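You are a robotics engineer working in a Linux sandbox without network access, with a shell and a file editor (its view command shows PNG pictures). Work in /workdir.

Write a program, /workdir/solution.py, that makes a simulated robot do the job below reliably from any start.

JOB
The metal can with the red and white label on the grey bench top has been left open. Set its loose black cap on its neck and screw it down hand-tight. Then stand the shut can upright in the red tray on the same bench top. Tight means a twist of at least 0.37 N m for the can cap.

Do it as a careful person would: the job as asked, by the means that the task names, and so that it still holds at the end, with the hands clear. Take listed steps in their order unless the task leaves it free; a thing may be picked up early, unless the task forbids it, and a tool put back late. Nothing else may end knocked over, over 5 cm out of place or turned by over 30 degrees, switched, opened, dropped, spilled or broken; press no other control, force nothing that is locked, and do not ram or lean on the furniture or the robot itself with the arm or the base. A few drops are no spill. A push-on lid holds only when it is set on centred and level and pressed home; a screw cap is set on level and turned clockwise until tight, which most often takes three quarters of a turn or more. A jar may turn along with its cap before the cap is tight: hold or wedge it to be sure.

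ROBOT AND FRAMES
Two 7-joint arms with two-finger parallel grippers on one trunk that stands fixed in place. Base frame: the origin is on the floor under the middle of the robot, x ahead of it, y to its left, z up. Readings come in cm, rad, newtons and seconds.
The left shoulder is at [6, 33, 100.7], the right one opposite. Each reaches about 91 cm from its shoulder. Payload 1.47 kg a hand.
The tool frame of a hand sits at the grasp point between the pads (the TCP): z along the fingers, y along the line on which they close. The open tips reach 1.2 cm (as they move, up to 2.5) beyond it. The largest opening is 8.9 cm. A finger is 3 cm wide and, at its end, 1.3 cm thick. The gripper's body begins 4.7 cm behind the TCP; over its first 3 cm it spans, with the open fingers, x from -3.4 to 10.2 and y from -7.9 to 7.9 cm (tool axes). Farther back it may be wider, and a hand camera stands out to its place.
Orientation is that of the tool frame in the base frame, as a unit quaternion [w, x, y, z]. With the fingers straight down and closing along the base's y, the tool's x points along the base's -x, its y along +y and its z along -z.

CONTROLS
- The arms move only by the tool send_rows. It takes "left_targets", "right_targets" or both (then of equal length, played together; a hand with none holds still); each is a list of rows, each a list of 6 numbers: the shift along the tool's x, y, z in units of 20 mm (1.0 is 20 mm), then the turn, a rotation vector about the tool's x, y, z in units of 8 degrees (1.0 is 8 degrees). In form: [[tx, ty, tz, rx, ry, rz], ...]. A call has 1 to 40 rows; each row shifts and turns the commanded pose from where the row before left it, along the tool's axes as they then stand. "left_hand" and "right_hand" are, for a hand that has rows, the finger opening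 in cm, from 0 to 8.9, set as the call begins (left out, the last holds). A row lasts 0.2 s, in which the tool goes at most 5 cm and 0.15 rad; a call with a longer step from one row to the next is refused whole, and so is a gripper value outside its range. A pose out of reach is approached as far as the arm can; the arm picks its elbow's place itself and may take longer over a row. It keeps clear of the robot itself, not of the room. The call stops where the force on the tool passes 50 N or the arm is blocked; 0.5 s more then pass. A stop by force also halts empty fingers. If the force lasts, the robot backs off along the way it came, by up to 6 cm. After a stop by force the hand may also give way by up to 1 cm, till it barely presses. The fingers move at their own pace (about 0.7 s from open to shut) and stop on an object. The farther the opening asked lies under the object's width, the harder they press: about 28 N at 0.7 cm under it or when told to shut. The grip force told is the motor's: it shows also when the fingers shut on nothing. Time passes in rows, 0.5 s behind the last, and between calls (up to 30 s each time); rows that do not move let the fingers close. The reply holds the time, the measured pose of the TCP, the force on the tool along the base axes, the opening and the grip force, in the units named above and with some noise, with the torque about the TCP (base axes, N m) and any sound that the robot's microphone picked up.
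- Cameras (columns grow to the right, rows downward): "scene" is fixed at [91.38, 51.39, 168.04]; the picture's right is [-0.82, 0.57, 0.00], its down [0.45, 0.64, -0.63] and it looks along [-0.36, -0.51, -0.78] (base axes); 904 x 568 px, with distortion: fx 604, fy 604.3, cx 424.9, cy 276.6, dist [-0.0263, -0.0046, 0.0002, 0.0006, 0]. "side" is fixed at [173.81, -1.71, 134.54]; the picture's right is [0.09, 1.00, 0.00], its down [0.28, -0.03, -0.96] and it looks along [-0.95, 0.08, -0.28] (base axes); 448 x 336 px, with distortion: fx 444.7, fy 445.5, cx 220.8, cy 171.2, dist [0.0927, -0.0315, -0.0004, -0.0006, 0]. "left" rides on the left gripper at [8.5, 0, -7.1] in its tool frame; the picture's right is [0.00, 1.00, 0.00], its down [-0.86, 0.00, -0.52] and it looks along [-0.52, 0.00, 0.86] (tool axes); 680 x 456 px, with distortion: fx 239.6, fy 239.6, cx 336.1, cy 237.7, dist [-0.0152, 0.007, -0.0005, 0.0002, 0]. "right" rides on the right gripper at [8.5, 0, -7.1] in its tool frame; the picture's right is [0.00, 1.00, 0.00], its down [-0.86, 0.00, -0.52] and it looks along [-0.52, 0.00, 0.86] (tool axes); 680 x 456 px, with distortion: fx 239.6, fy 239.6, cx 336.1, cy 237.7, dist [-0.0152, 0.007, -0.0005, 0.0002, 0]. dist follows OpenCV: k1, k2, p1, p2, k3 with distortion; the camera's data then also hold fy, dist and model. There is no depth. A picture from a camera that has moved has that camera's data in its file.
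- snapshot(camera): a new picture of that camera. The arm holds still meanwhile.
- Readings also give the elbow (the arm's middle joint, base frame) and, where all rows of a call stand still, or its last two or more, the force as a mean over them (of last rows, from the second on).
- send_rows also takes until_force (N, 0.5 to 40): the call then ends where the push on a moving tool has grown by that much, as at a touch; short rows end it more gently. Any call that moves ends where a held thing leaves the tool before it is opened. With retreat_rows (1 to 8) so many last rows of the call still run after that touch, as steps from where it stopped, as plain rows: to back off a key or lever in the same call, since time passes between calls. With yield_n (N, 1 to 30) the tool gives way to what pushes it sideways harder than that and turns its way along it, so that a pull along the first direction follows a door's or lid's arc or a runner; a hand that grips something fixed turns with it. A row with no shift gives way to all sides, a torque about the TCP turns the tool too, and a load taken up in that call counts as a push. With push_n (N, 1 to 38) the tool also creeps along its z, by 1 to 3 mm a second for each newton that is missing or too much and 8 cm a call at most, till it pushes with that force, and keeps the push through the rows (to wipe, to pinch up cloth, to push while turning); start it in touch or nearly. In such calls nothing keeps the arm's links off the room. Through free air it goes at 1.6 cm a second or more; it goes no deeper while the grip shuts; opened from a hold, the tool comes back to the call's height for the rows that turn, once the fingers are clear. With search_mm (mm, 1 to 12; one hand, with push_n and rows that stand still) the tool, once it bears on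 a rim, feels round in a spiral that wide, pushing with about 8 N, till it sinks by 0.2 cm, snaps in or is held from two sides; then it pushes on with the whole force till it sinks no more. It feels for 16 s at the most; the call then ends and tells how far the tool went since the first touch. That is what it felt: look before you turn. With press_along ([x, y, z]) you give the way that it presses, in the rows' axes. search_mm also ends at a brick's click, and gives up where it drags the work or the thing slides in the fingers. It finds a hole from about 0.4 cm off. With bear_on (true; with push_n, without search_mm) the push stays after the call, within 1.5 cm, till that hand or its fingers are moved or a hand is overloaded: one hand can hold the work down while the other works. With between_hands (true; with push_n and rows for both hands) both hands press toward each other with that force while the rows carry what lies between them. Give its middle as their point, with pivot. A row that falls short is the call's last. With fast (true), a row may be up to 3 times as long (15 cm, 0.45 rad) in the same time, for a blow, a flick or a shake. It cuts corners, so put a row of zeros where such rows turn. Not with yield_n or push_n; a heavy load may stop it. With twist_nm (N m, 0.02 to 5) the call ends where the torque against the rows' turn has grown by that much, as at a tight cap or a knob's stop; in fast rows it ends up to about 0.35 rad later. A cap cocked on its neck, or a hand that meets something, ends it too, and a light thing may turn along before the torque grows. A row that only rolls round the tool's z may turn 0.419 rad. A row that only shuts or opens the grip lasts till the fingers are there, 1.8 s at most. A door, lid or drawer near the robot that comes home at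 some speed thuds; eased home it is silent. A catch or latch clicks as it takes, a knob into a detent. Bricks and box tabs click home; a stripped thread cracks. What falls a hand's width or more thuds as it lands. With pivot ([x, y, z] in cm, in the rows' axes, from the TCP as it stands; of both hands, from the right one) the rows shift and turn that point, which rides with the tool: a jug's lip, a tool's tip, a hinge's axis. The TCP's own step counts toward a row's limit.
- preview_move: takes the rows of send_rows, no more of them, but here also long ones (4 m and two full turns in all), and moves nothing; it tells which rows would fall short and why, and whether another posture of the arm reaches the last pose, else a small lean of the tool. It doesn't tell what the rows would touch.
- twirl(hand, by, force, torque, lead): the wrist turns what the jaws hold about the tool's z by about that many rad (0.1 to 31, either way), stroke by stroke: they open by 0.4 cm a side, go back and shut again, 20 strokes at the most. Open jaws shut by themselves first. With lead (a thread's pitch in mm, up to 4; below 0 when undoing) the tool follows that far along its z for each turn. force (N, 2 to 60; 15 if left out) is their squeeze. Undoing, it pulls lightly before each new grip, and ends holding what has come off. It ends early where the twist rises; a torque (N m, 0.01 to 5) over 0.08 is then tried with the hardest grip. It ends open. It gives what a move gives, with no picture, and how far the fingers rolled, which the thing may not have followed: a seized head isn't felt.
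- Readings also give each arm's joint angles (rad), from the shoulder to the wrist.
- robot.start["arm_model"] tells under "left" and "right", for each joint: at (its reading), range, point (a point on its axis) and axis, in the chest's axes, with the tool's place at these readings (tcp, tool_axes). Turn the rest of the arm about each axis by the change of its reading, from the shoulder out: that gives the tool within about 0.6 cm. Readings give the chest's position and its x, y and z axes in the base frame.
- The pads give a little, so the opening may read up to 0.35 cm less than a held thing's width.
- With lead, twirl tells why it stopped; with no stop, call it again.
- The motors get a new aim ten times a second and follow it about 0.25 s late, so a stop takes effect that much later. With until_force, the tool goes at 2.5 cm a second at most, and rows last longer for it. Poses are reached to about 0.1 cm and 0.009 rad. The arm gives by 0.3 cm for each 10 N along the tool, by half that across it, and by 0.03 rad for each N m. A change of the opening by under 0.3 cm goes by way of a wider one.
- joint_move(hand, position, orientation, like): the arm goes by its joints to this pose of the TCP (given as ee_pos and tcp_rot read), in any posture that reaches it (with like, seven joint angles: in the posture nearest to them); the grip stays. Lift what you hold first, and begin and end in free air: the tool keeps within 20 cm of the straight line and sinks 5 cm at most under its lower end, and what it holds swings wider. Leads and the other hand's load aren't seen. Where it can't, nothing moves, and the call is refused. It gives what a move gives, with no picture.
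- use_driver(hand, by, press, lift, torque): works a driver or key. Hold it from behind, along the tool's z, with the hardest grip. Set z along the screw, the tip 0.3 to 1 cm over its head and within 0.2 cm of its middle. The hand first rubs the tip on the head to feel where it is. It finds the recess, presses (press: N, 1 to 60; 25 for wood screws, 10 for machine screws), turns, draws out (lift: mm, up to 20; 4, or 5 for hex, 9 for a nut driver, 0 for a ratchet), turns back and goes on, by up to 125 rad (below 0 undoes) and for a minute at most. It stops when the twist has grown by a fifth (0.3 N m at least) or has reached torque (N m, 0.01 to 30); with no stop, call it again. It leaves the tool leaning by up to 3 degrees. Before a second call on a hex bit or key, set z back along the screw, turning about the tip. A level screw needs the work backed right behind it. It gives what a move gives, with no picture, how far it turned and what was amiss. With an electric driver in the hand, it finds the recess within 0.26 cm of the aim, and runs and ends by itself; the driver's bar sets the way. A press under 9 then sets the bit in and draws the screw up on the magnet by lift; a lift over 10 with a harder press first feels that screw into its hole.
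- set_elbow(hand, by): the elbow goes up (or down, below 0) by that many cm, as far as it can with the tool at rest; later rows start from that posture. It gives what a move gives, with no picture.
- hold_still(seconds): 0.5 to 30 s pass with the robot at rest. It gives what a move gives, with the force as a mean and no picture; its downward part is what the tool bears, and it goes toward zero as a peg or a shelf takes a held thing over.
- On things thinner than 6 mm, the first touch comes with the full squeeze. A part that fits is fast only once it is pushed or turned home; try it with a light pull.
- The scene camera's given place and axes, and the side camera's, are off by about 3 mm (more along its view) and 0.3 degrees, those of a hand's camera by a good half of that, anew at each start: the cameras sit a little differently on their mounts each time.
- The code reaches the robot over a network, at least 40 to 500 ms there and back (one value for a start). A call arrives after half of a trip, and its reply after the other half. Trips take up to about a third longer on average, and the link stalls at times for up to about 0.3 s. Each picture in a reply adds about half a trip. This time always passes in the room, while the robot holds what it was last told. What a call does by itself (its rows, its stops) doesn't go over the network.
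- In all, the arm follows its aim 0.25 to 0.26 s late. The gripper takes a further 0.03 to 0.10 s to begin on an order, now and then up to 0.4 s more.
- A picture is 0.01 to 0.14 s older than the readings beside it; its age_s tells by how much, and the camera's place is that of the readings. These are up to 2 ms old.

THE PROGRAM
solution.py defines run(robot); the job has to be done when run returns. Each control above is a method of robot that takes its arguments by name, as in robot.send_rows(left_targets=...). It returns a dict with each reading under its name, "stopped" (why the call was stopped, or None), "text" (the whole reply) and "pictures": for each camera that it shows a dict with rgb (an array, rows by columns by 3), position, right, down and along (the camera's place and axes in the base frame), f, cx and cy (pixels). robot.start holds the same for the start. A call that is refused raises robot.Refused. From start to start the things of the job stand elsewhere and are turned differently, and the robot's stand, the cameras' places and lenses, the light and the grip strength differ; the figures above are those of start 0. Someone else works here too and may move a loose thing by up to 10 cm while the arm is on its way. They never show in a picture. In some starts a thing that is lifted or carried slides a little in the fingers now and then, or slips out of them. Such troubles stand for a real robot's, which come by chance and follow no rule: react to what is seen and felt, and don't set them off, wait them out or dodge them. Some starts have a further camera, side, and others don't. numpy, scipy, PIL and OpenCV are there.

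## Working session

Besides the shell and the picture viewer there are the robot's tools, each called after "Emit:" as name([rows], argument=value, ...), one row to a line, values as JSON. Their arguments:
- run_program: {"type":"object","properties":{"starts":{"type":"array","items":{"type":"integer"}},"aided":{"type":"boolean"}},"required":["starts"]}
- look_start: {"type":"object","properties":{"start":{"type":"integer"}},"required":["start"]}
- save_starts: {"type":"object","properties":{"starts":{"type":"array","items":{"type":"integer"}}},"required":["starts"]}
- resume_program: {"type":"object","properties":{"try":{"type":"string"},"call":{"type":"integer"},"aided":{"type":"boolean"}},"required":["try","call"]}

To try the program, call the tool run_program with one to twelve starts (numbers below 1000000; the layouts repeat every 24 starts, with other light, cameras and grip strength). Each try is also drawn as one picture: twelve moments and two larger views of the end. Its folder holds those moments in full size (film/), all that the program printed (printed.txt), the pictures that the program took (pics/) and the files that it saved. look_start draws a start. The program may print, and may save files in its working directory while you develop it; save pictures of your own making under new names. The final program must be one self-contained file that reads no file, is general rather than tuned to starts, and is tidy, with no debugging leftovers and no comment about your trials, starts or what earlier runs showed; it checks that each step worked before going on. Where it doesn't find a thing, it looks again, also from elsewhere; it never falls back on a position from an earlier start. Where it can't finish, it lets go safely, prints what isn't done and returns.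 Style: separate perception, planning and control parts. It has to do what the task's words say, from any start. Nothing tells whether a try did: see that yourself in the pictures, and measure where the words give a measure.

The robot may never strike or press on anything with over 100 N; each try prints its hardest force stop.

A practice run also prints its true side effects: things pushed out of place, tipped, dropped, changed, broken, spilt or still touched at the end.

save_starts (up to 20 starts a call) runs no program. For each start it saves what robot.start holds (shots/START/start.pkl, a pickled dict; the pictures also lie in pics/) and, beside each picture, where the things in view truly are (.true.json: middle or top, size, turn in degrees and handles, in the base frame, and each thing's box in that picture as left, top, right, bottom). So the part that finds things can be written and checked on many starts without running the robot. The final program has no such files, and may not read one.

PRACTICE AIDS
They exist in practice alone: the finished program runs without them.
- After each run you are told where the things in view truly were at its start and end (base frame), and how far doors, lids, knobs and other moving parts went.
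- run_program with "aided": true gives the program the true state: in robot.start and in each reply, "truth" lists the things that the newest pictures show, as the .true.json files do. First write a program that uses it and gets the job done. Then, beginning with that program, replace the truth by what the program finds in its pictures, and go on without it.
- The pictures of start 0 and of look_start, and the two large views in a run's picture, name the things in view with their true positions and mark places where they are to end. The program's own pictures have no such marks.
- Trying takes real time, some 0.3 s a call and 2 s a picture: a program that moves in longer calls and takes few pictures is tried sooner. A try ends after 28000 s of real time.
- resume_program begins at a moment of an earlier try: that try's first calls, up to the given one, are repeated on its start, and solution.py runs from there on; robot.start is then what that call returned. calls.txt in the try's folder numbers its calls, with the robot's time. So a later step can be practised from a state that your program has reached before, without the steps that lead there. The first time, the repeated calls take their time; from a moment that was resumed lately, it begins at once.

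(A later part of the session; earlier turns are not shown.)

```bash
cd /workdir/dev; cat p0_head.py p1_see.py p2_find.py
```

```text
"""Screw the loose cap onto the can, then stand the can in the red tray.

The left hand holds the can on the bench, where the right hand can reach its neck from straight
above; the right hand sets the cap on and screws it tight; the left hand then carries the can to
the tray. The scene is surveyed anew between the steps, and the next step follows from what is seen.

Lengths are in cm, in the base frame; angles are in degrees.
"""
from contextlib import suppress
from dataclasses import dataclass, replace
from itertools import product

import cv2
import numpy as np
from scipy import ndimage
from scipy.spatial.transform import Rotation

# ----------------------------------------------------------------------------- things and robot

CAN_RADIUS, CAN_HEIGHT, SHUT_HEIGHT = 4.0, 16.8, 17.2
COLLAR_RADIUS, NECK_RADIUS, MOUTH_RADIUS = 2.15, 1.83, 1.6
CAP_RADIUS, CAP_HEIGHT = 2.1, 1.6
# Profiles of the round things: the radius and the height of each edge.
BODY_PROFILE = [(CAN_RADIUS, 0.6), (CAN_RADIUS, 11.6), (NECK_RADIUS, 15.0)]
NECK_PROFILE = [(NECK_RADIUS, 15.2), (NECK_RADIUS, CAN_HEIGHT)]
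CAP_PROFILE = [(2.06, 0.0), (2.06, 1.4), (1.9, CAP_HEIGHT)]
SHUT_TOP_PROFILE = [(COLLAR_RADIUS, 14.95), (2.06, SHUT_HEIGHT - 0.2), (1.9, SHUT_HEIGHT)]
TRAY_HALF, TRAY_FOOT_HALF, TRAY_HEIGHT, TRAY_FLOOR = (12.0, 8.0), (11.3, 7.3), 8.5, 0.4

USUAL_BENCH_HEIGHT = 80.0                     # first guess; the height is then measured
BENCH_AREA = ((42.0, 104.0), (-62.0, 72.0))   # x and y ranges searched for things

OPEN, HALF_OPEN = 8.9, 6.2          # finger openings
TIP_REACH, HALF_OPEN_TIP_REACH = 2.35, 2.07   # beyond the TCP: shut on the cap, and half open
PAD_HALF_WIDTH = 1.5
CLEARANCE = 1.3                     # kept under a thing that is carried
TIGHT_TORQUE, AIMED_TORQUE = 0.37, 0.6  # N m

UP = np.array([0.0, 0.0, 1.0])


def unit(heading):
    """The level unit vector with this heading."""
    angle = np.radians(heading)
    return np.stack([np.cos(angle), np.sin(angle), 0.0 * angle], -1)


def heading_of(vector):
    return np.degrees(np.arctan2(vector[1], vector[0]))


def apart(a, b):
    """Distance between two places, seen from above."""
    return float(np.hypot(a[0] - b[0], a[1] - b[1]))


# ----------------------------------------------------------------------------------- perception

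class View:
    """A picture with the place and the lens of its camera."""

    def __init__(self, picture, position=None, axes=None):
        self.rgb = np.ascontiguousarray(picture["rgb"])
        self.position = np.asarray(picture["position"] if position is None else position, float)
        self.axes = np.array([picture[k] for k in ("right", "down", "along")] if axes is None else axes)
        self.focal = np.array([picture["f"], picture.get("fy", picture["f"])], float)
        self.centre = np.array([picture["cx"], picture["cy"]], float)
        self.distortion = np.asarray(picture.get("dist", np.zeros(5)), float)
        colour = self.rgb.astype(np.float32)
        self.grey = cv2.GaussianBlur(colour, (0, 0), 0.6).max(2)   # red counts as bright
        self.shade = np.log(self.grey + 25.0)
        red = colour[..., 0]
        self.redness = cv2.GaussianBlur((red - colour[..., 1:].max(2)) / (red + 10.0), (0, 0), 0.8)

    def project(self, points):
        local = (np.asarray(points, float) - self.position) @ self.axes.T
        depth = np.maximum(local[..., 2], 1e-3)
        x, y = np.clip(local[..., 0] / depth, -2, 2), np.clip(local[..., 1] / depth, -2, 2)
        k1, k2, p1, p2, k3 = self.distortion
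        r2 = x * x + y * y
        near = np.minimum(r2, 3.2)
        gain = 1 + near * (k1 + near * (k2 + near * k3))
        u = x * gain + 2 * p1 * x * y + p2 * (r2 + 2 * x * x)
        v = y * gain + 2 * p2 * x * y + p1 * (r2 + 2 * y * y)
        return np.stack([u, v], -1) * self.focal + self.centre

    def shows(self, pixels, margin=2):
        height, width = self.grey.shape
        return ((pixels >= margin) & (pixels <= [width - 1 - margin, height - 1 - margin])).all(-1)

    @staticmethod
    def sample(image, pixels):
        pixels = pixels.astype(np.float32)
        return cv2.remap(image, pixels[..., 0], pixels[..., 1], cv2.INTER_LINEAR,
                         borderMode=cv2.BORDER_REPLICATE)


@dataclass
class Outline:
    """Points on an edge of a model, with directions along it and out of the thing."""
    points: np.ndarray
    along: np.ndarray
    outward: np.ndarray
    contrast: int = 1        # 1: brighter outside, -1: darker outside, 0: either
    image: str = "shade"
    least_step: float = 0.02  # change per pixel that counts as an edge


def find_edge_points(view, outline, reach):
    """For each outline point: the nearby edge's pixel, the normal there, and if there is one."""
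    pixels = view.project(outline.points)
    tangent = view.project(outline.points + 0.02 * outline.along) - pixels
    normal = np.stack([tangent[:, 1], -tangent[:, 0]], -1)
    normal /= np.linalg.norm(normal, axis=1, keepdims=True) + 1e-9
    outward = view.project(outline.points + 0.02 * outline.outward) - pixels
    normal *= np.where((outward * normal).sum(1) < 0, -1, 1)[:, None]
    offsets = np.arange(-reach - 1, reach + 1.01, 0.5)
    lines = pixels[:, None] + offsets[:, None] * normal[:, None]
    profile = view.sample(getattr(view, outline.image), lines)
    slope = (profile[:, 2:] - profile[:, :-2])
    slope = slope * outline.contrast if outline.contrast else np.abs(slope)
    offsets = offsets[2:-2]
    before, here, after = slope[:, :-2], slope[:, 1:-1], slope[:, 2:]
    peaks = np.where((here >= before) & (here > after), here, 0.0)
    best = (peaks * (1 - 0.5 * (offsets / reach) ** 2)).argmax(1)
    row = np.arange(len(pixels))
    a, b, c = before[row, best], here[row, best], after[row, best]
    shift = offsets[best] + 0.25 * np.clip((c - a) / np.maximum(2 * b - a - c, 1e-6), -1, 1)
    found = (peaks[row, best] > outline.least_step) & view.shows(pixels)
    return pixels + shift[:, None] * normal, normal, found


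def fit_outlines(views, model, guess, spread, reaches=(5, 3, 2, 2), tolerance=1.0):
    """Fits the parameters of model(parameters, view) -> outlines to the edges in the views.

    spread tells how far each parameter may be from its guess. Returns the parameters and, for
    each view and outline, the share of the outline that lies on an edge.
    """
    guess = np.asarray(guess, float)
    parameters = guess.copy()

    def misses(values, edges):
        return [[((view.project(outline.points) - pixels) * normal).sum(1)
                 for outline, (pixels, normal, _) in zip(model(values, view), found)]
                for view, found in zip(views, edges)]

    for reach in reaches:
        edges = [[find_edge_points(view, outline, reach) for outline in model(parameters, view)]
                 for view in views]
        valid = np.concatenate([found for row in edges for _, _, found in row])

        def flat(values):
            return np.concatenate([miss for row in misses(values, edges) for miss in row])[valid]

        miss = flat(parameters)
        jacobian = np.stack([(flat(parameters + step) - miss) / 0.01
                             for step in 0.01 * np.eye(len(guess))], -1)
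        prior = np.diag(1.0 / np.asarray(spread, float) ** 2)
        change = np.zeros(len(guess))
        for scale in np.geomspace(reach, 0.25 * reach, 6):
            weighted = jacobian.T / (1 + ((miss + jacobian @ change) / scale) ** 2) ** 2
            change = -np.linalg.solve(weighted @ jacobian + prior,
                                      weighted @ miss + prior @ (parameters - guess))
        parameters = parameters + change
    support = []
    for view, view_misses, view_edges in zip(views, misses(parameters, edges), edges):
        distance = np.linalg.norm(model(parameters, view)[0].points.mean(0) - view.position)
        slack = max(tolerance, 0.12 * view.focal[0] / distance)
        support.append([np.mean(found & (np.abs(miss) < slack))
                        for miss, (_, _, found) in zip(view_misses, view_edges)])
    return parameters, np.array(support)


def segment(a, b, outward, count=12, **looks):
    a, b = np.asarray(a, float), np.asarray(b, float)
    along = np.tile((b - a) / np.linalg.norm(b - a), (count, 1))
    return Outline(np.linspace(a, b, count), along, np.tile(outward, (count, 1)), **looks)


def arc(centre, radius, headings, **looks):
    return Outline(centre + radius * unit(headings), unit(headings + 90), unit(headings), **looks)


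def ring(centre, radius, height):
    return centre + radius * unit(np.arange(0, 360, 10.0)) + height * UP


def silhouette(view, corners, count=60, **looks):
    """The outline of the convex body that these points span."""
    pixels = view.project(corners)
    order = cv2.convexHull(pixels.astype(np.float32), returnPoints=False).ravel()
    order = np.append(order, order[0])
    way = np.append(0, np.cumsum(np.linalg.norm(np.diff(pixels[order], axis=0), axis=1)))
    stops = (np.arange(count) + 0.5) / count * way[-1]
    points = np.stack([np.interp(stops, way, corners[order, i]) for i in range(3)], -1)
    side = np.clip(np.searchsorted(way, stops), 1, len(order) - 1)
    along = corners[order[side]] - corners[order[side - 1]]
    along /= np.linalg.norm(along, axis=1, keepdims=True) + 1e-9
    return Outline(points, along, points - corners.mean(0), **looks)


def fit_body(views, outlines_at, guess, spread, reaches=(3, 2, 2)):
    """Fits a body's place; outlines_at(place, view) gives its outlines. Returns place, support."""
    place = np.asarray(guess, float)
    for reach in reaches:
        drawn = {view: outlines_at(place, view) for view in views}

        def shifted(values, view):
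            return [replace(o, points=o.points + (values - place)) for o in drawn[view]]

        place, support = fit_outlines(views, shifted, place, spread, (reach,))
    return place, support


def camera_mount(picture, hand_position, hand_rotation):
    """A hand camera's place and axes in the tool frame, set right by where it sees the open fingers."""
    finger_edges = [((0.99, 4.5, 1.11), (-1.21, 4.5, 1.11), (0, 0, 1)),
                    ((-1.53, 4.5, 0.64), (-1.55, 4.5, -1.86), (-1, 0, 0)),
                    ((1.39, 5.28, 0.94), (1.39, 5.28, -0.26), (0, 1, 0)),
                    ((1.39, 4.85, 1.15), (1.39, 5.2, 1.15), (0, 0, 1)),
                    ((1.39, 5.37, -0.86), (1.39, 5.38, -2.56), (0, 1, 0))]
    view = View(picture)
    view.position = (view.position - hand_position) @ hand_rotation
    view.axes = view.axes @ hand_rotation

    def fingers(offset, _):
        return [segment(a * side - offset, b * side - offset, outward * side, least_step=0.05)
                for side in np.array([[1, 1, 1], [1, -1, 1]]) for a, b, outward in finger_edges]

    offset, support = fit_outlines([view], fingers, np.zeros(3), [0.3] * 3, (12, 6, 3, 3))
    return view.position + offset * (support.mean() > 0.7), view.axes


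class Map:
    """A level grid onto which pictures are drawn as if seen from straight above."""

    def __init__(self, step, near=None, radius=5.0):
        area = BENCH_AREA if near is None else [(c - radius, c + radius) for c in near[:2]]
        self.step = step
        self.x, self.y = np.meshgrid(*[np.arange(*span, step) for span in area], indexing="ij")

    def draw(self, view, image, height):
        """The image as it falls on the plane at that height, and where the view covers it."""
        pixels = view.project(np.stack([self.x, self.y, np.full_like(self.x, height)], -1))
        return view.sample(image, pixels), view.shows(pixels)

    def kernel_axes(self, radius):
        cells = int(radius / self.step) + 1
        return np.mgrid[-cells:cells + 1, -cells:cells + 1] * self.step

    def peaks(self, score, count, height):
        tops = np.flatnonzero((score == ndimage.maximum_filter(score, int(2 / self.step) + 1))
                              & (score > 0))
        tops = tops[np.argsort(-score.flat[tops])[:count]]
        return [np.array([self.x.flat[i], self.y.flat[i], height]) for i in tops]


def dark_discs(view, radius, height, near, count=6):
    """Likely middles of a level disc of that radius and height that is darker than its border."""
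    grid = Map(0.12, near)
    shade, shown = grid.draw(view, view.shade, height)
    slope_x, slope_y = np.gradient(shade, grid.step)
    weight = shown / (np.hypot(slope_x, slope_y) + 0.3).astype(np.float32)
    x, y = grid.kernel_axes(radius + 0.5)
    distance = np.hypot(x, y) + 1e-9
    border = np.exp(-((distance - radius + 0.05) / 0.1) ** 2)
    border /= border.sum() * distance
    match = cv2.filter2D(slope_x * weight, -1, border * x) + cv2.filter2D(slope_y * weight, -1, border * y)
    return grid.peaks(match, count, height)


def turned_body(foot, profile):
    return np.vstack([ring(foot, radius, height) for radius, height in profile])


def laid_body(place, heading, radius, profile):
    """A round thing of that radius that lies on its side, its foot over place and its top toward heading."""
    turn = Rotation.from_euler("ZY", [heading, 90], degrees=True)
    return place + radius * UP + turn.apply(turned_body(np.zeros(3), profile))


def covered(view, corners, points):
    """Which of the points lie, in the picture, within the outline of a convex body."""
    hull = cv2.convexHull(view.project(corners).astype(np.float32))
    return np.array([cv2.pointPolygonTest(hull, tuple(pixel), True) > -1 for pixel in view.project(points)])


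def near_side(view, centre, spread=50):
    return heading_of(view.position - centre) + np.linspace(-spread, spread, 21)


def can_body_outline(foot, view, top):
    """The outline of the can's body, as far as its top, given by a profile, doesn't hide it."""
    body = silhouette(view, turned_body(foot, BODY_PROFILE), contrast=0, least_step=0.015)
    free = ~covered(view, turned_body(foot, top), body.points)
    return replace(body, points=body.points[free], along=body.along[free], outward=body.outward[free])


def cap_outlines(foot, view):
    return [silhouette(view, turned_body(foot, CAP_PROFILE), least_step=0.06)]


def open_can_outlines(foot, view):
    top, all_round = foot + CAN_HEIGHT * UP, np.arange(0, 360, 6.0)
    return [arc(top, MOUTH_RADIUS, all_round, least_step=0.03),
            arc(top, NECK_RADIUS + 0.04, all_round, contrast=-1),
            can_body_outline(foot, view, NECK_PROFILE)]


def open_can_side_outlines(foot, view):
    neck = silhouette(view, turned_body(foot, NECK_PROFILE), 40, contrast=0)
    upper = neck.points[:, 2] > foot[2] + NECK_PROFILE[0][1] + 0.05
    return [replace(neck, points=neck.points[upper], along=neck.along[upper], outward=neck.outward[upper]),
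            can_body_outline(foot, view, NECK_PROFILE)]


def shut_can_outlines(foot, view):
    return [silhouette(view, turned_body(foot, SHUT_TOP_PROFILE), least_step=0.04),
            can_body_outline(foot, view, SHUT_TOP_PROFILE)]


def brightness(view, points):
    return float(np.median(view.sample(view.grey, view.project(points)[None])))


def wall_brightness(view, foot, radius, height):
    return brightness(view, foot + radius * unit(near_side(view, foot)) + height * UP)


def neck_brightness(view, foot):
    """How bright the can is where the cap goes, relative to its shoulder; None from straight above."""
    if apart(view.position, foot) < 0.4 * (view.position[2] - foot[2] - CAN_HEIGHT):
        return None
    return wall_brightness(view, foot, 1.95, 16.1) / wall_brightness(view, foot, 3.0, 13.4)


def has_dark_mouth(view, foot):
    middle, rim = (brightness(view, ring(foot, radius, CAN_HEIGHT)) for radius in (0.7, 1.72))
    return middle < 0.8 * rim


def looks_black(view, foot):
    inside = min(wall_brightness(view, foot, CAP_RADIUS, 0.7), brightness(view, ring(foot, 1, CAP_HEIGHT)))
    return inside < 0.6 * brightness(view, ring(foot, CAP_RADIUS + 2.5, 0))


def looks_upturned(view, foot):
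    """Tells if a slanted view shows the cap's dark inner wall where its flat top should be."""
    top, near = foot + CAP_HEIGHT * UP, unit(near_side(view, foot, 40))
    return brightness(view, top - 1.2 * near) < 0.75 * brightness(view, top + 0.7 * near)


def looks_open(view, foot):
    return has_dark_mouth(view, foot) and (neck_brightness(view, foot) or 1) > 0.4


def looks_shut(view, foot):
    neck = neck_brightness(view, foot)
    return not has_dark_mouth(view, foot) if neck is None else neck < 0.45


@dataclass
class Looks:
    """How a thing is recognised: by a dark disc near its top, its outlines and its shades."""
    disc_radius: float
    disc_height: float
    outlines: object
    shades: object
    least_support: float


LOOSE_CAP = Looks(CAP_RADIUS, 1.0, cap_outlines, looks_black, 0.65)
OPEN_CAN = Looks(MOUTH_RADIUS, CAN_HEIGHT, open_can_outlines, looks_open, 0.5)
SHUT_CAN = Looks(CAP_RADIUS + 0.1, 16.2, shut_can_outlines, looks_shut, 0.55)


def sighting(view, looks, guess, height_spread):
    """The place close to the guess at which one view shows the thing, with its support; or None."""
    top = guess + looks.disc_height * UP
    if not view.shows(view.project(top)):
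        return None
    reach = max(4, round(0.6 * view.focal[0] / np.linalg.norm(top - view.position)))
    foot, support = fit_body([view], looks.outlines, guess, [1, 1, height_spread], (reach, 3, 2))
    if support.mean() > looks.least_support and looks.shades(view, foot):
        return foot, support.mean()
    return None


def find_thing(views, looks, floor, near=None, height_spread=0.01):
    """The middle of the thing's foot, which stands at the height floor, or None.

    Where there is more than one view, what one of them suggests has to show in another as well.
    """
    def sightings(pairs):
        return [(view, *seen) for view, guess in pairs
                if (seen := sighting(view, looks, guess, height_spread))]

    def guesses(view):
        discs = dark_discs(view, looks.disc_radius, floor + looks.disc_height, near)
        return [np.append(place[:2], floor) for place in discs + ([] if near is None else [near])]

    clues = sightings((view, guess) for view in views for guess in guesses(view))
    groups = [[(own, foot, support)] + sightings((view, foot) for view in views if view is not own)
              for own, foot, support in clues]
    groups = [group for group in groups if len(group) >= min(2, len(views))]
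    best = max(groups, key=lambda group: sum(support for _, _, support in group), default=None)
    return best and np.append(np.mean([foot[:2] for _, foot, _ in best], axis=0), floor)


def find_cap_on_rim(views, bench):
    """The place of a cap that stands on its rim and the heading of its axis, or None."""
    def looks(heading):
        corners = laid_body(-CAP_HEIGHT / 2 * unit(heading), heading, CAP_RADIUS, CAP_PROFILE)
        return Looks(1.5, CAP_RADIUS, lambda foot, view: [silhouette(view, foot + corners, least_step=0.06)],
                     looks_black, 0.7)

    def support(place, heading):
        return sum(seen[1] for view in views if (seen := sighting(view, looks(heading), place, 0.01)))

    found = [(find_thing(views, looks(heading), bench), heading) for heading in range(0, 180, 15)]
    return max((pair for pair in found if pair[0] is not None), key=lambda pair: support(*pair), default=None)


def lying_can_outlines(values, view):
    """The outlines of a shut can on its side; values are the place under its foot and its heading."""
    top, body = (laid_body(values[:3], values[3], CAN_RADIUS, profile)
                 for profile in (SHUT_TOP_PROFILE, BODY_PROFILE))
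    return [silhouette(view, top, 30, least_step=0.05), silhouette(view, body, contrast=0, least_step=0.03)]


def fit_lying_can(views, foot, heading, reach):
    """The place and the heading of a lying can near the given ones, with the support of its outlines."""
    values, support = fit_outlines(views, lying_can_outlines, [*foot, heading], [1, 1, 0.01, 8],
                                   (reach, reach / 2, 3, 2), tolerance=1.5)
    return values[:3], values[3], support


def find_lying_can(views, bench, edge):
    """The place and the heading of a shut can that lies on its side, or None; its dark cap is the clue."""
    def on_edges(view, foot, heading):
        return find_edge_points(view, lying_can_outlines(np.append(foot, heading), view)[1], 3)[2].mean()

    fits = []
    for view in views:
        for cap in dark_discs(view, 1.5, bench + CAN_RADIUS, None, count=12):
            guesses = [(cap - CAN_RADIUS * UP - 16.2 * unit(heading), heading) for heading in range(0, 360, 10)]
            guesses = [(foot, heading) for foot, heading in guesses if edge - 10 < foot[0] < edge + 30]
            if guesses:
                foot, heading, support = fit_lying_can([view], *max(guesses, key=lambda g: on_edges(view, *g)), 8)
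                if support.max() > 0.45:
                    fits.append(fit_lying_can(views, foot, heading, 8))
    if not fits:
        return None
    foot, heading, support = fit_lying_can(views, *max(fits, key=lambda fit: fit[2].sum())[:2], 5)
    return (foot, heading) if support[:, 1].mean() > 0.5 else None


def refine_can_from_side(view, guess, shut):
    """The can's place as seen from beside it, or None if it isn't near the guess."""
    foot, support = fit_body([view], shut_can_outlines if shut else open_can_side_outlines, guess,
                             [0.3, 0.3, 0.05], (8, 5, 3, 2))
    return np.append(foot[:2], guess[2]) if support.mean() > 0.6 else None


def cap_foot_height(view, expected):
    """The height of the foot of a cap between upright fingers, told by its far top edge, or None."""
    radius, height = CAP_PROFILE[-1]
    far_side = heading_of(expected - view.position) + np.arange(-48, 49, 4.0)

    def outlines(rise, _):
        return [arc(expected + (height + rise[0]) * UP, radius, far_side, least_step=0.04)]

    rise, support = fit_outlines([view], outlines, [0.0], [1.0], (24, 12, 6, 3))
    return expected[2] + rise[0] if support.min() > 0.6 else None


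def shut_can_hangs_low(view, expected):
    """Tells, by the size of its cap, if the can in the hand is lower than its expected place."""
    def top_outline(foot, _):
        return shut_can_outlines(foot, view)[:1]

    fits = [fit_body([view], top_outline, expected - sink * UP, [0.5] * 3, (20, 10, 5, 3))
            for sink in np.arange(0.0, 8.0, 1.5)]
    foot, support = max(fits, key=lambda fit: fit[1].mean())
    return support.mean() < 0.45 or foot[2] < expected[2] - 1.5


@dataclass
class Tray:
    centre: np.ndarray   # the middle of its foot
    heading: float       # of its long side

    @property
    def floor_centre(self):
        return self.centre + TRAY_FLOOR * UP

    def contains(self, place):
        offset = np.array([unit(self.heading), unit(self.heading + 90)]) @ (place - self.centre)
        return bool((np.abs(offset) < np.subtract(TRAY_FOOT_HALF, 1.0)).all())

    def corners(self):
        along, across = unit(self.heading), unit(self.heading + 90)
        corners = []
        for (length, width), height in ((TRAY_FOOT_HALF, 0.0), (TRAY_HALF, TRAY_HEIGHT)):
            corners += [self.centre + i * (length - a) * along + j * (width - b) * across + height * UP
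                        for i in (-1, 1) for j in (-1, 1) for a, b in ((0, 0.7), (0.7, 0))]
        return np.array(corners)


def red_patches(views, bench):
    """The trays that would cover the most red, one for each quarter of the headings."""
    grid = Map(0.5)
    red = seen = 0.0
    for view in views:
        redness, shown = grid.draw(view, view.redness, bench + TRAY_HEIGHT)
        red, seen = red + shown * np.clip((redness - 0.3) / 0.25, 0, 1), seen + shown
    red = (red / np.maximum(seen, 1)).astype(np.float32)
    x, y = grid.kernel_axes(18)

    def match(heading):
        c, s, _ = unit(heading)
        beyond = np.maximum(np.abs(c * x + s * y) - TRAY_HALF[0], np.abs(c * y - s * x) - TRAY_HALF[1])
        inside, around = beyond < 0, (beyond >= 0) & (beyond < 2)
        return cv2.filter2D(red, -1, inside / inside.sum() - 0.3 * around / around.sum(),
                            borderType=cv2.BORDER_CONSTANT)

    for first in range(0, 180, 45):
        scores = {heading: match(heading) for heading in range(first, first + 45, 5)}
        heading = max(scores, key=lambda key: scores[key].max())
        if scores[heading].max() > 0.3:
            yield Tray(grid.peaks(scores[heading], 1, bench)[0], heading)


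def find_tray(views, bench, height_spread=0.05):
    def outlines(values, view):
        corners = Tray(values[:3], values[3]).corners()
        return [silhouette(view, corners, 100, contrast=-1, image="redness", least_step=0.08)]

    fits = [fit_outlines(views, outlines, [*guess.centre, guess.heading], [2, 2, height_spread, 10],
                         (20, 12, 6, 4), tolerance=2.0) for guess in red_patches(views, bench)]
    values, support = max(fits, key=lambda fit: fit[1].sum(), default=(None, np.zeros(1)))
    return Tray(values[:3], values[3]) if support.max() > 0.6 else None


def tray_has_moved(view, tray):
    """Tells if a close view, which may show just a part of the tray, contradicts its place."""
    def sides(values, _):
        outlines = []
        for turn in range(4):
            outward, along = unit(values[3] + 90 * turn), unit(values[3] + 90 * turn + 90)
            camera_offset = (view.position - tray.centre) @ unit(tray.heading + 90 * turn)
            faces_camera = camera_offset > TRAY_HALF[turn % 2] + 2
            half, height = (TRAY_FOOT_HALF, 0.0) if faces_camera else (TRAY_HALF, TRAY_HEIGHT)
            middle = values[:3] + half[turn % 2] * outward + height * UP
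            reach = (half[1 - turn % 2] - 1) * along
            outlines.append(segment(middle - reach, middle + reach, outward, 25,
                                    contrast=-1, image="redness", least_step=0.08))
        return outlines

    expected = np.array([*tray.centre, tray.heading])
    in_view = np.mean([view.shows(view.project(side.points), 20) for side in sides(expected, view)])
    if in_view < 0.4:
        return False
    values, support = fit_outlines([view], sides, expected, [2, 2, 0.05, 5], (20, 12, 6, 4), tolerance=2.0)
    return support.mean() < 0.25 * in_view or apart(values, tray.centre) > 2.0


def find_front_edge(views, bench):
    """The x of the bench's near edge: the one line across that all views put in the same place."""
    grid = Map(0.25)
    votes = 0.0
    for view in views:
        colour, shown = grid.draw(view, np.log(view.rgb + np.float32(25)), bench)
        colour = cv2.GaussianBlur(colour, (0, 0), 1.0)
        colour = np.dstack([colour.mean(2), 3 * (colour[..., 1] - colour[..., 0])])
        step = np.gradient(colour, axis=0) * (shown & (np.abs(grid.y) < 45))[..., None]
        count = (step[..., 0] != 0).sum(1)
        strength = np.linalg.norm(np.clip(step, -0.02, 0.02).sum(1), axis=1) / np.maximum(count, 120)
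        votes = votes + np.log(ndimage.maximum_filter1d(strength, 5) + 0.002)
    return float(grid.x[ndimage.gaussian_filter1d(votes, 1.5).argmax(), 0])


def find_bench_height(views):
    """The bench's height, from two views of the tray and of the open can, or None."""
    tray = find_tray(views, USUAL_BENCH_HEIGHT, height_spread=5.0)
    can = tray and find_thing(views, OPEN_CAN, tray.centre[2])
    if can is None:
        return None
    foot, support = fit_body(views, open_can_outlines, can, [1, 1, 1], (8, 5, 3, 2))
    return foot[2] if np.sort(support.mean(1))[-2] > OPEN_CAN.least_support else None


@dataclass
class Scene:
    """What is on the bench. Places are those of the things' feet."""
    bench: float
    edge: float
    tray: Tray
    can: np.ndarray
    cap: np.ndarray = None   # None once it is on the can
    cap_axis: float = None   # its heading, if the cap stands on its rim
    can_axis: float = None   # the heading from its foot to its cap, if the can lies on its side


def read_scene(views, bench, edge, last_resort):
    """What the views show, or None if the tray, the can or its cap is missing.

    As a last resort, the can is looked for on its side and the cap on its rim.
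    """
    tray = find_tray(views, bench)
    if tray is None:
        return None

    def locate(looks):
        place = find_thing(views, looks, bench)
        if place is not None and tray.contains(place):
            return find_thing(views, looks, bench + TRAY_FLOOR, near=place)
        return place

    can = locate(OPEN_CAN)
    if can is None:
        can = locate(SHUT_CAN)
        if can is not None:
            return Scene(bench, edge, tray, can)
        lying = find_lying_can(views, bench, edge) if last_resort else None
        return lying and Scene(bench, edge, tray, lying[0], can_axis=lying[1])
    cap = locate(LOOSE_CAP)
    if cap is not None:
        return Scene(bench, edge, tray, can, cap)
    on_rim = find_cap_on_rim(views, bench) if last_resort else None
    return on_rim and Scene(bench, edge, tray, can, *on_rim)
```

```bash
cd /workdir/dev; cat p3_plan.py
```

```text
# ------------------------------------------------------------------------------------- planning

def hand_rotation(heading, lean, tilt=0.0):
    """Fingers down (lean 0) to level (lean 90) toward heading, with the camera on the outer side.

    tilt turns the hand sideways, about the level line with that heading.
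    """
    return Rotation.from_euler("ZXY", [heading, tilt, -lean], degrees=True).as_matrix() * [1, -1, -1]


@dataclass
class Pose:
    position: np.ndarray
    heading: float
    lean: float = 0.0
    tilt: float = 0.0

    @property
    def angles(self):
        return np.array([self.heading, self.lean, self.tilt])

    @property
    def rotation(self):
        return hand_rotation(*self.angles)

    def shifted(self, back=0.0, up=0.0):
        return replace(self, position=self.position - back * self.rotation[:, 2] + up * UP)

    def at_height(self, height):
        return self.shifted(up=height - self.position[2])


class Reach:
    """How far one arm can stretch, from the lengths of its links."""

    def __init__(self, start, side):
        model = start["arm_model"][side]
        points, tcp = np.array(model["point"]), np.array(model["tcp"])
        fingers = np.array(model["tool_axes"])[2]
        self.shoulder = points[0] @ np.array(start["chest axes"]) + start["chest position"]
        self.length = np.linalg.norm(points[3] - points[1]) + np.linalg.norm(points[5] - points[3])
        self.hand_length = (tcp - points[5]) @ fingers
        self.wrist_offset = np.linalg.norm(np.cross(tcp - points[5], fingers))

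    def heading_to(self, place):
        return heading_of(place - self.shoulder)

    def unwound(self, heading, place):
        """The same heading, told within half a turn of the arm's own toward that place."""
        forward = self.heading_to(place)
        return forward + (heading - forward + 180) % 360 - 180

    def spare(self, position, fingers=-UP):
        """The stretch that is left with the TCP there and the fingers in that direction."""
        back = self.shoulder - position + self.hand_length * fingers
        across = np.linalg.norm(np.cross(back, fingers)) - self.wrist_offset
        return self.length - np.hypot(back @ fingers, across)


@dataclass
class Block:
    """An obstacle that rises from the bench; its plan is a rectangle, grown by a radius."""
    centre: np.ndarray
    height: float
    radius: float = 0.0
    half: tuple = (0.0, 0.0)
    heading: float = 0.0

    def distance(self, points):
        offset = points - self.centre
        plan = np.abs(offset @ np.array([unit(self.heading), unit(self.heading + 90)]).T) - self.half
        beside = np.linalg.norm(np.maximum(plan, 0), axis=-1) + np.minimum(plan.max(-1), 0)
        return np.maximum(beside - self.radius, offset[..., 2] - self.height)


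def can_blocks(can, axis=None):
    if axis is not None:
        return [Block(can + SHUT_HEIGHT / 2 * unit(axis), 2 * CAN_RADIUS, 0.0, (SHUT_HEIGHT / 2, CAN_RADIUS), axis)]
    return [Block(can, 13.0, CAN_RADIUS), Block(can, 14.5, 3.1), Block(can, SHUT_HEIGHT, COLLAR_RADIUS)]


def cap_blocks(cap):
    return [] if cap is None else [Block(cap, CAP_HEIGHT, CAP_RADIUS)]


def tray_blocks(tray):
    return [Block(tray.centre, TRAY_HEIGHT, half=TRAY_HALF, heading=tray.heading)]


def wall_blocks(tray):
    return [Block(tray.centre + (TRAY_HALF[turn % 2] - 0.5) * unit(tray.heading + 90 * turn), TRAY_HEIGHT,
                  half=(0.5, TRAY_HALF[1 - turn % 2]), heading=tray.heading + 90 * turn)
            for turn in range(4)]


def holding_hand_blocks(can, heading):
    return [Block(can - back * unit(heading), height, half=half, heading=heading)
            for back, height, half in ((0.0, 9.0, (1.6, 5.6)), (5.5, 10.0, (3.0, 7.9)),
                                       (17.0, 18.0, (12.5, 5.3)))]


def hand_points(opening):
    """Points that fill the gripper, in the tool frame."""
    inner, knuckle = opening / 2, min(7.9, opening / 2 + 4.1)
    boxes = [((-1.6, 1.6), (inner, inner + 1.3), (-3.0, 1.5)),   # finger
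             ((-1.6, 1.6), (inner, knuckle), (-8.0, -3.0)),      # its linkage
             ((-3.7, 3.7), (0.0, 5.3), (-15.0, -4.7)),           # body
             ((-6.0, -3.7), (0.0, 2.2), (-12.5, -7.9)),          # box on the body
             ((3.7, 10.2), (0.0, 2.3), (-12.0, -4.7)),           # camera
             ((-4.5, 4.5), (0.0, 5.0), (-28.0, -15.0))]          # wrist
    half = np.vstack([np.stack(np.meshgrid(*[np.linspace(a, b, int((b - a) / 2.5) + 2) for a, b in box]),
                               -1).reshape(-1, 3) for box in boxes])
    return np.vstack([half, half * [1, -1, 1]])


HAND_POINTS = {opening: hand_points(opening) for opening in (OPEN, HALF_OPEN)}


def gap(points, blocks):
    return min((float(block.distance(points).min()) for block in blocks), default=np.inf)


def hand_gap(positions, rotation, opening, blocks):
    return gap(np.array(positions)[:, None] + HAND_POINTS[opening] @ rotation.T, blocks)


@dataclass
class Grasp:
    side: str
    heading: float
    lean: float
    height: float        # of the TCP over the thing's foot
    short: float = 0.0   # by how much the TCP stays short of the thing's axis
    tilt: float = 0.0
    room: float = 0.0    # between the hand and what stands nearby

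    @property
    def rotation(self):
        return hand_rotation(self.heading, self.lean, self.tilt)

    def pose(self, foot, back=0.0, up=0.0):
        position = foot + self.height * UP - self.short * unit(self.heading)
        return Pose(position, self.heading, self.lean, self.tilt).shifted(back, up)

    def position(self, foot, back=0.0, up=0.0):
        return self.pose(foot, back, up).position


def pinch(side, heading, lean, lowest):
    """A grasp from above in which the fingers' lowest corners come down to that height."""
    sine, cosine = np.sin(np.radians(lean)), np.cos(np.radians(lean))
    return Grasp(side, heading, lean, lowest + TIP_REACH * cosine + PAD_HALF_WIDTH * sine, 0.9 * sine)


def best_of(scored, least_room):
    """The grasp with the highest score among those that leave that much room, or None."""
    roomy = [(grasp.room + score, grasp) for score, grasp in scored if grasp.room > least_room]
    return max(roomy, key=lambda pair: pair[0])[1] if roomy else None


class Planner:
    """Chooses grasps, places and ways."""

    LEAST_ROOM, AMPLE_ROOM, LEAST_SPARE = 1.2, 3.5, 1.0
    HOLD_HEIGHT, HOLD_LEAN, CAN_APPROACH = 7.0, 83.0, 10.0
    CARRY_HEIGHT, CARRY_HEIGHT_IN_TRAY, CARRY_LEANS = 10.2, 11.0, (55, 60, 65, 70, 75, 80)
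    TRAY_LIFT, BESIDE_TRAY = TRAY_HEIGHT + 3.5, 22.0
    CAP_CARRY_HEIGHT, CAP_HOVER_HEIGHT, RIGHTING_HEIGHT = 22.3, 20.8, 13.5   # of the TCP over the bench
    SHORT_OF_AXIS = 0.6   # where the TCP stays on the can's body

    def __init__(self, start):
        self.reach = {side: Reach(start, side) for side in ("left", "right")}
        self.awkward_grasps = []   # of the can: those that the arm has turned out not to get to

    def is_awkward(self, grasp):
        return any(other.side == grasp.side
                   and abs(other.heading - grasp.heading) + abs(other.lean - grasp.lean) < 8
                   for other in self.awkward_grasps)

    def carry_grasp(self, scene, goal):
        """A grasp of the can's body with which a hand can take it to goal, or None."""
        into_tray, lift = scene.tray.contains(goal), self.carry_height(scene, goal)
        height = self.CARRY_HEIGHT_IN_TRAY if scene.tray.contains(scene.can) else self.CARRY_HEIGHT
        blocks, scored = tray_blocks(scene.tray) + cap_blocks(scene.cap), []
        for side, reach in self.reach.items():
            farther = max(scene.can, goal, key=lambda place: apart(place, reach.shoulder))
            for lean in self.CARRY_LEANS[:2] if into_tray else self.CARRY_LEANS:
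                for turn in range(-50, 51, 10):
                    grasp = Grasp(side, reach.heading_to(farther) + turn, lean, height, self.SHORT_OF_AXIS)
                    spare = min(reach.spare(grasp.position(place, up=up), grasp.rotation[:, 2])
                                for place in (scene.can, goal) for up in (0, lift))
                    if spare < self.LEAST_SPARE or self.is_awkward(grasp):
                        continue
                    way = [grasp.position(place, share * self.CAN_APPROACH) for share in (0.0, 0.5, 1.0)
                           for place in ([scene.can] if into_tray else [scene.can, goal])]
                    if not into_tray:
                        way += [grasp.position(place, up=lift) for place in np.linspace(scene.can, goal, 6)]
                    grasp.room = min(hand_gap(way, grasp.rotation, OPEN, blocks), self.LEAST_ROOM + 1)
                    across = abs(farther[1] - reach.shoulder[1])
                    scored.append((0.2 * min(spare, 6) - 0.02 * (abs(turn) + across) - 0.03 * lean, grasp))
        return best_of(scored, 0.4)

    def hold_grasp(self, scene, can, cap):
        """The left hand's grasp of the can's body from the side, or None."""
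        blocks = tray_blocks(scene.tray) + cap_blocks(cap)
        reach, scored = self.reach["left"], []
        for heading in range(-45, 1, 5):
            grasp = Grasp("left", heading, self.HOLD_LEAN, self.HOLD_HEIGHT)
            way = [grasp.position(can, share * self.CAN_APPROACH) for share in (0.0, 0.5, 1.0)]
            wrist = grasp.position(can, reach.hand_length)
            if (reach.spare(way[0], grasp.rotation[:, 2]) > self.LEAST_SPARE and wrist[0] < scene.edge - 8
                    and not self.is_awkward(grasp)):
                grasp.room = min(hand_gap(way, grasp.rotation, OPEN, blocks), self.AMPLE_ROOM)
                scored.append((-0.02 * abs(heading + 25), grasp))
        return best_of(scored, self.LEAST_ROOM)

    def raised(self, side, pose, height):
        """The pose lifted to that height, and drawn toward the shoulder as far as the reach asks."""
        reach, pose = self.reach[side], pose.at_height(height)
        while reach.spare(pose.position, pose.rotation[:, 2]) < self.LEAST_SPARE:
            pose = replace(pose, position=pose.position - 0.25 * unit(reach.heading_to(pose.position)))
        return pose

    def overhead(self, place):
        """The nearest to straight above a place that the upright right hand gets, higher than the can."""
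        return self.raised("right", Pose(place, 0.0), place[2] + self.CAP_CARRY_HEIGHT).position

    def upright_cap_grasp(self, cap, blocks, least_room=LEAST_ROOM):
        """The right hand's grasp of the cap from straight above, or None."""
        reach, scored = self.reach["right"], []
        if reach.spare(cap + 6 * UP) < self.LEAST_SPARE:
            return None
        for turn in range(-135, 136, 15):
            grasp = pinch("right", reach.heading_to(cap) + turn, 0, 0.1)
            way = np.linspace(grasp.position(cap), self.overhead(cap), 3)
            grasp.room = min(hand_gap(way, grasp.rotation, HALF_OPEN, blocks), self.AMPLE_ROOM)
            scored.append((-0.003 * abs(turn), grasp))
        return best_of(scored, least_room)

    def shifting_cap_grasp(self, scene, goal):
        """A grasp, leaning if need be, with which a hand can take the cap to goal, or None."""
        blocks, scored = tray_blocks(scene.tray) + can_blocks(scene.can), []
        for side, reach in self.reach.items():
            for lean in (0, 15, 25, 35, 45):
                for turn in range(-135, 136, 15) if lean == 0 else range(-60, 61, 15):
                    grasp = pinch(side, reach.heading_to(scene.cap) + turn, lean, 0.15)
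                    way = [*np.linspace(grasp.position(scene.cap), grasp.position(goal), 4),
                           grasp.position(scene.cap, 6), grasp.position(goal, 6)]
                    if min(reach.spare(p + 2 * UP, grasp.rotation[:, 2]) for p in way) > self.LEAST_SPARE:
                        grasp.room = min(hand_gap(way, grasp.rotation, HALF_OPEN, blocks), self.AMPLE_ROOM)
                        scored.append((-0.003 * abs(turn) - 0.03 * lean, grasp))
        return best_of(scored, 0.7 * self.LEAST_ROOM)

    def toppling_way(self, scene):
        """How a hand is held to push the cap off its rim, and from which place it starts; or None."""
        starts = [scene.cap + 4.5 * unit(scene.cap_axis + turn) for turn in (0, 180)]
        ways = [(self.shifting_cap_grasp(replace(scene, cap=start), scene.cap), start) for start in starts]
        return min((way for way in ways if way[0]), key=lambda way: way[1][0], default=None)

    def work_room(self, scene, can, cap):
        """The least room that the hands have if the can is shut at this place; None if it can't be."""
        if self.reach["right"].spare(can + self.CAP_HOVER_HEIGHT * UP) < self.LEAST_SPARE:
            return None
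        if cap is not None and apart(can, cap) < 10:
            return None
        hold = self.hold_grasp(scene, can, cap)
        if hold is None or cap is None:
            return hold and hold.room
        blocks = tray_blocks(scene.tray) + can_blocks(can) + holding_hand_blocks(can, hold.heading)
        pick = self.upright_cap_grasp(cap, blocks)
        return pick and min(pick.room, hold.room)

    def forgives_error(self, scene, place, cap):
        """Tells if the can may be shut even if it is set down a little off that place."""
        return all(self.work_room(scene, place + 0.4 * unit(heading), cap) for heading in (0, 90, 180, 270))

    def work_place(self, scene, cap):
        """The best place for shutting the can with the cap lying there, or None."""
        scored = []
        for depth, y in product(np.arange(CAN_RADIUS + 1, CAN_RADIUS + 8), np.arange(-30.0, 10.0)):
            place = np.array([scene.edge + depth, y, scene.bench])
            spare = self.reach["right"].spare(place + self.CAP_HOVER_HEIGHT * UP)
            if spare > self.LEAST_SPARE and gap(place, tray_blocks(scene.tray)) > CAN_RADIUS + 3:
                way = apart(scene.can, place) + apart(place, scene.tray.centre)
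                scored.append((0.6 * min(depth, 8.0) + 0.5 * min(spare, 2.0) - 0.04 * way, place))
        best, best_score = None, -np.inf
        for score, place in sorted(scored, key=lambda pair: -pair[0]):
            if score + self.AMPLE_ROOM <= best_score:
                break
            room = self.work_room(scene, place, cap) or 0.0
            if (room > self.LEAST_ROOM + 0.5 and score + room > best_score
                    and self.forgives_error(scene, place, cap)):
                best, best_score = place, score + room
        return best

    def parking_places(self, scene, work_place):
        """Places for the cap beside the work place, the nearest to the cap first."""
        places = [np.array([scene.edge + depth, work_place[1] - aside, scene.bench])
                  for depth in (6.0, 8.0, 10.0) for aside in (16.0, 19.0, 22.0)]
        places = [place for place in places if self.reach["right"].spare(place + 6 * UP) > 2.0
                  and self.forgives_error(scene, work_place, place)]
        return sorted(places, key=lambda place: apart(place, scene.cap) - 1.5 * place[0])

    def cap_shift(self, scene, parking_places):
        """A grasp of the cap and the first parking place to which it can be taken, or None."""
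        return next(((grasp, place) for place in parking_places
                     if (grasp := self.shifting_cap_grasp(scene, place))), None)

    def free_place_for_can(self, scene, parking_places):
        """The nearest place for the can that lets the cap get to a parking place, or None."""
        places = [scene.can + distance * unit(heading)
                  for distance in (4, 8, 12, 16, 22) for heading in range(0, 360, 20)]
        return next((place for place in places
                     if scene.edge + CAN_RADIUS + 1.5 < place[0] < max(scene.can[0], scene.edge + 20)
                     and gap(place, tray_blocks(scene.tray)) > CAN_RADIUS + 2 and apart(place, scene.cap) > 12
                     and self.cap_shift(replace(scene, can=place), parking_places[:3])
                     and self.carry_grasp(scene, place)), None)

    def carry_height(self, scene, goal):
        """How high the can has to be lifted to go straight to goal."""
        way = np.linspace(scene.can, goal, 30)

        def crosses(blocks):
            return gap(way, blocks) < min(CAN_RADIUS + 1.0, gap(scene.can, blocks) - 0.3)

        if crosses(wall_blocks(scene.tray)):
            return self.TRAY_LIFT
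        return CLEARANCE + CAP_HEIGHT * crosses(cap_blocks(scene.cap))

    def next_place_for_shut_can(self, scene):
        """The tray if the can stands beside it, else a place beside it, or None."""
        tray = scene.tray
        if apart(scene.can, tray.centre) < self.BESIDE_TRAY and self.carry_grasp(scene, tray.floor_centre):
            return tray.floor_centre
        places = [tray.centre + distance * unit(heading)
                  for distance in np.arange(14.0, self.BESIDE_TRAY - 1) for heading in range(100, 300, 10)]
        places = [place for place in places if place[0] > scene.edge + CAN_RADIUS + 2
                  and gap(place, tray_blocks(tray)) > CAN_RADIUS + 3]
        places.sort(key=lambda place: apart(place, tray.centre) + 0.2 * apart(place, scene.can)
                    - 0.5 * min(place[0] - scene.edge, 15) + self.carry_height(scene, place))
        return next((place for place in places if self.carry_grasp(scene, place)
                     and self.carry_grasp(replace(scene, can=place), tray.floor_centre)), None)

    def lying_grasps(self, scene, along, leans):
        """The grasps of the lying can that far from its foot, the easiest first."""
        scored = []
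        for (side, reach), lean, tilt in product(self.reach.items(), leans, (0, -20, 20)):
            grasp = Grasp(side, reach.unwound(scene.can_axis, scene.can), lean, CAN_RADIUS, -along, tilt)
            way = [grasp.position(scene.can, back) for back in (self.SHORT_OF_AXIS, 5, 10, 15)]
            spare = min(reach.spare(position, grasp.rotation[:, 2]) for position in way)
            turn = abs(grasp.heading - reach.heading_to(scene.can))
            if (spare > self.LEAST_SPARE and turn < 170 and not self.is_awkward(grasp)
                    and hand_gap(way, grasp.rotation, OPEN, tray_blocks(scene.tray)) > 0.4):
                scored.append((0.3 * min(spare, 6) - 0.02 * (abs(tilt) + abs(lean)) - 0.01 * turn, grasp))
        return [grasp for _, grasp in sorted(scored, key=lambda pair: -pair[0])]

    @staticmethod
    def open_places(scene):
        """Places well clear of the bench's edge and of the tray, the nearest to the can first."""
        places = [np.array([scene.edge + depth, y, scene.bench])
                  for depth in (13, 17) for y in range(-30, 37, 6)]
        return sorted((place for place in places if gap(place, tray_blocks(scene.tray)) > 9),
                      key=lambda place: apart(place, scene.can))

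    def free_way(self, scene, grasp, goal, height):
        """The way on which a hand takes the lying can, that high, to the pose goal; or None."""
        reach, start = self.reach[grasp.side], grasp.pose(scene.can, self.SHORT_OF_AXIS)
        can = laid_body(scene.can, scene.can_axis, CAN_RADIUS, BODY_PROFILE + SHUT_TOP_PROFILE)
        points = np.vstack([HAND_POINTS[OPEN], (can - start.position) @ start.rotation])
        first, last = (self.raised(grasp.side, pose, scene.bench + height) for pose in (start, goal))
        poses = [Pose(position, *angles) for position, angles in
                 zip(np.linspace(first.position, last.position, 9), np.linspace(first.angles, last.angles, 9))]
        free = all(reach.spare(pose.position, pose.rotation[:, 2]) >= self.LEAST_SPARE
                   and gap(pose.position + points @ pose.rotation.T, tray_blocks(scene.tray)) > 0.4
                   for pose in poses + [goal, goal.shifted(back=8)])
        return [first, last, goal] if free else None

    def righting_way(self, scene):
        """A grasp of the lying can and the way on which it stands the can up, or None."""
        for grasp, place in product(self.lying_grasps(scene, self.CARRY_HEIGHT, (-20, -30)),
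                                    self.open_places(scene)):
            heading = self.reach[grasp.side].heading_to(place)
            goal = Pose(place + self.CARRY_HEIGHT * UP, heading, grasp.lean + 90).shifted(self.SHORT_OF_AXIS)
            if way := self.free_way(scene, grasp, goal, self.RIGHTING_HEIGHT):
                return grasp, way
        return None

    def drawing_way(self, scene):
        """A grasp of the lying can and the way on which it lays the can ready for righting, or None."""
        for grasp, turn, place in product(self.lying_grasps(scene, 2.5, (0, 15, 30)),
                                          (0, -45, 45, -80, 80), self.open_places(scene)):
            axis = grasp.heading + turn
            foot = place - SHUT_HEIGHT / 2 * unit(axis)
            goal = replace(grasp, heading=axis).pose(foot, self.SHORT_OF_AXIS)
            way = self.free_way(scene, grasp, goal, CAN_RADIUS + self.SHORT_OF_AXIS + CLEARANCE)
            if way and all(self.righting_way(replace(scene, can=foot + 1.5 * unit(heading), can_axis=axis))
                           for heading in (0, 120, 240)):
                return grasp, way
        return None

    def lying_can_way(self, scene):
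        return self.righting_way(scene) or self.drawing_way(scene)

    def tray_aside(self, scene):
        """The tray, shifted a little so that a hand gets at the can that lies against it; or None."""
        trays = [Tray(scene.tray.centre + 4 * unit(heading), scene.tray.heading)
                 for heading in (90, -90, 45, -45)]
        return next((tray for tray in trays if self.lying_can_way(replace(scene, tray=tray))), None)

    def tray_grasp(self, scene, home):
        """A grasp of a wall with which a hand can draw the tray home, and where it leads; or None."""
        tray, scored = scene.tray, []
        blocks, turn = wall_blocks(tray) + can_blocks(scene.can, scene.can_axis), tray_turn(tray, home)
        for wall, (side, reach) in product(wall_blocks(tray), self.reach.items()):
            for share, lean in product((-1, 0, 1), (0, 15, 30)):
                spot = wall.centre + share * (wall.half[1] - 4.5) * unit(wall.heading + 90)
                goal = home.centre + Rotation.from_euler("z", turn, degrees=True).apply(spot - tray.centre)
                askew = (wall.heading - reach.heading_to(spot)) % 180 - 90
                grasp = Grasp(side, reach.heading_to(spot) + askew, lean, TRAY_HEIGHT - 0.3)
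                way = [grasp.position(spot, back) for back in (0, 4, 8, 12)]
                spare = min(reach.spare(place + up * UP, grasp.rotation[:, 2])
                            for place in (way[0], grasp.position(goal)) for up in (0, 8))
                if spare > self.LEAST_SPARE + 1:
                    grasp.room = min(hand_gap(way, grasp.rotation, HALF_OPEN, blocks), 2.0)
                    score = grasp.room + 0.1 * min(spare, 10) - 0.02 * (abs(askew) + lean + spot[0])
                    end = replace(grasp, heading=grasp.heading + turn).pose(goal)
                    if grasp.room > 0.8:
                        scored.append((score, (grasp, spot, end)))
        return max(scored, key=lambda pair: pair[0])[1] if scored else None


def tray_turn(tray, home):
    """By how much the tray has to turn to stand as it did at home."""
    return (home.heading - tray.heading + 90) % 180 - 90
```

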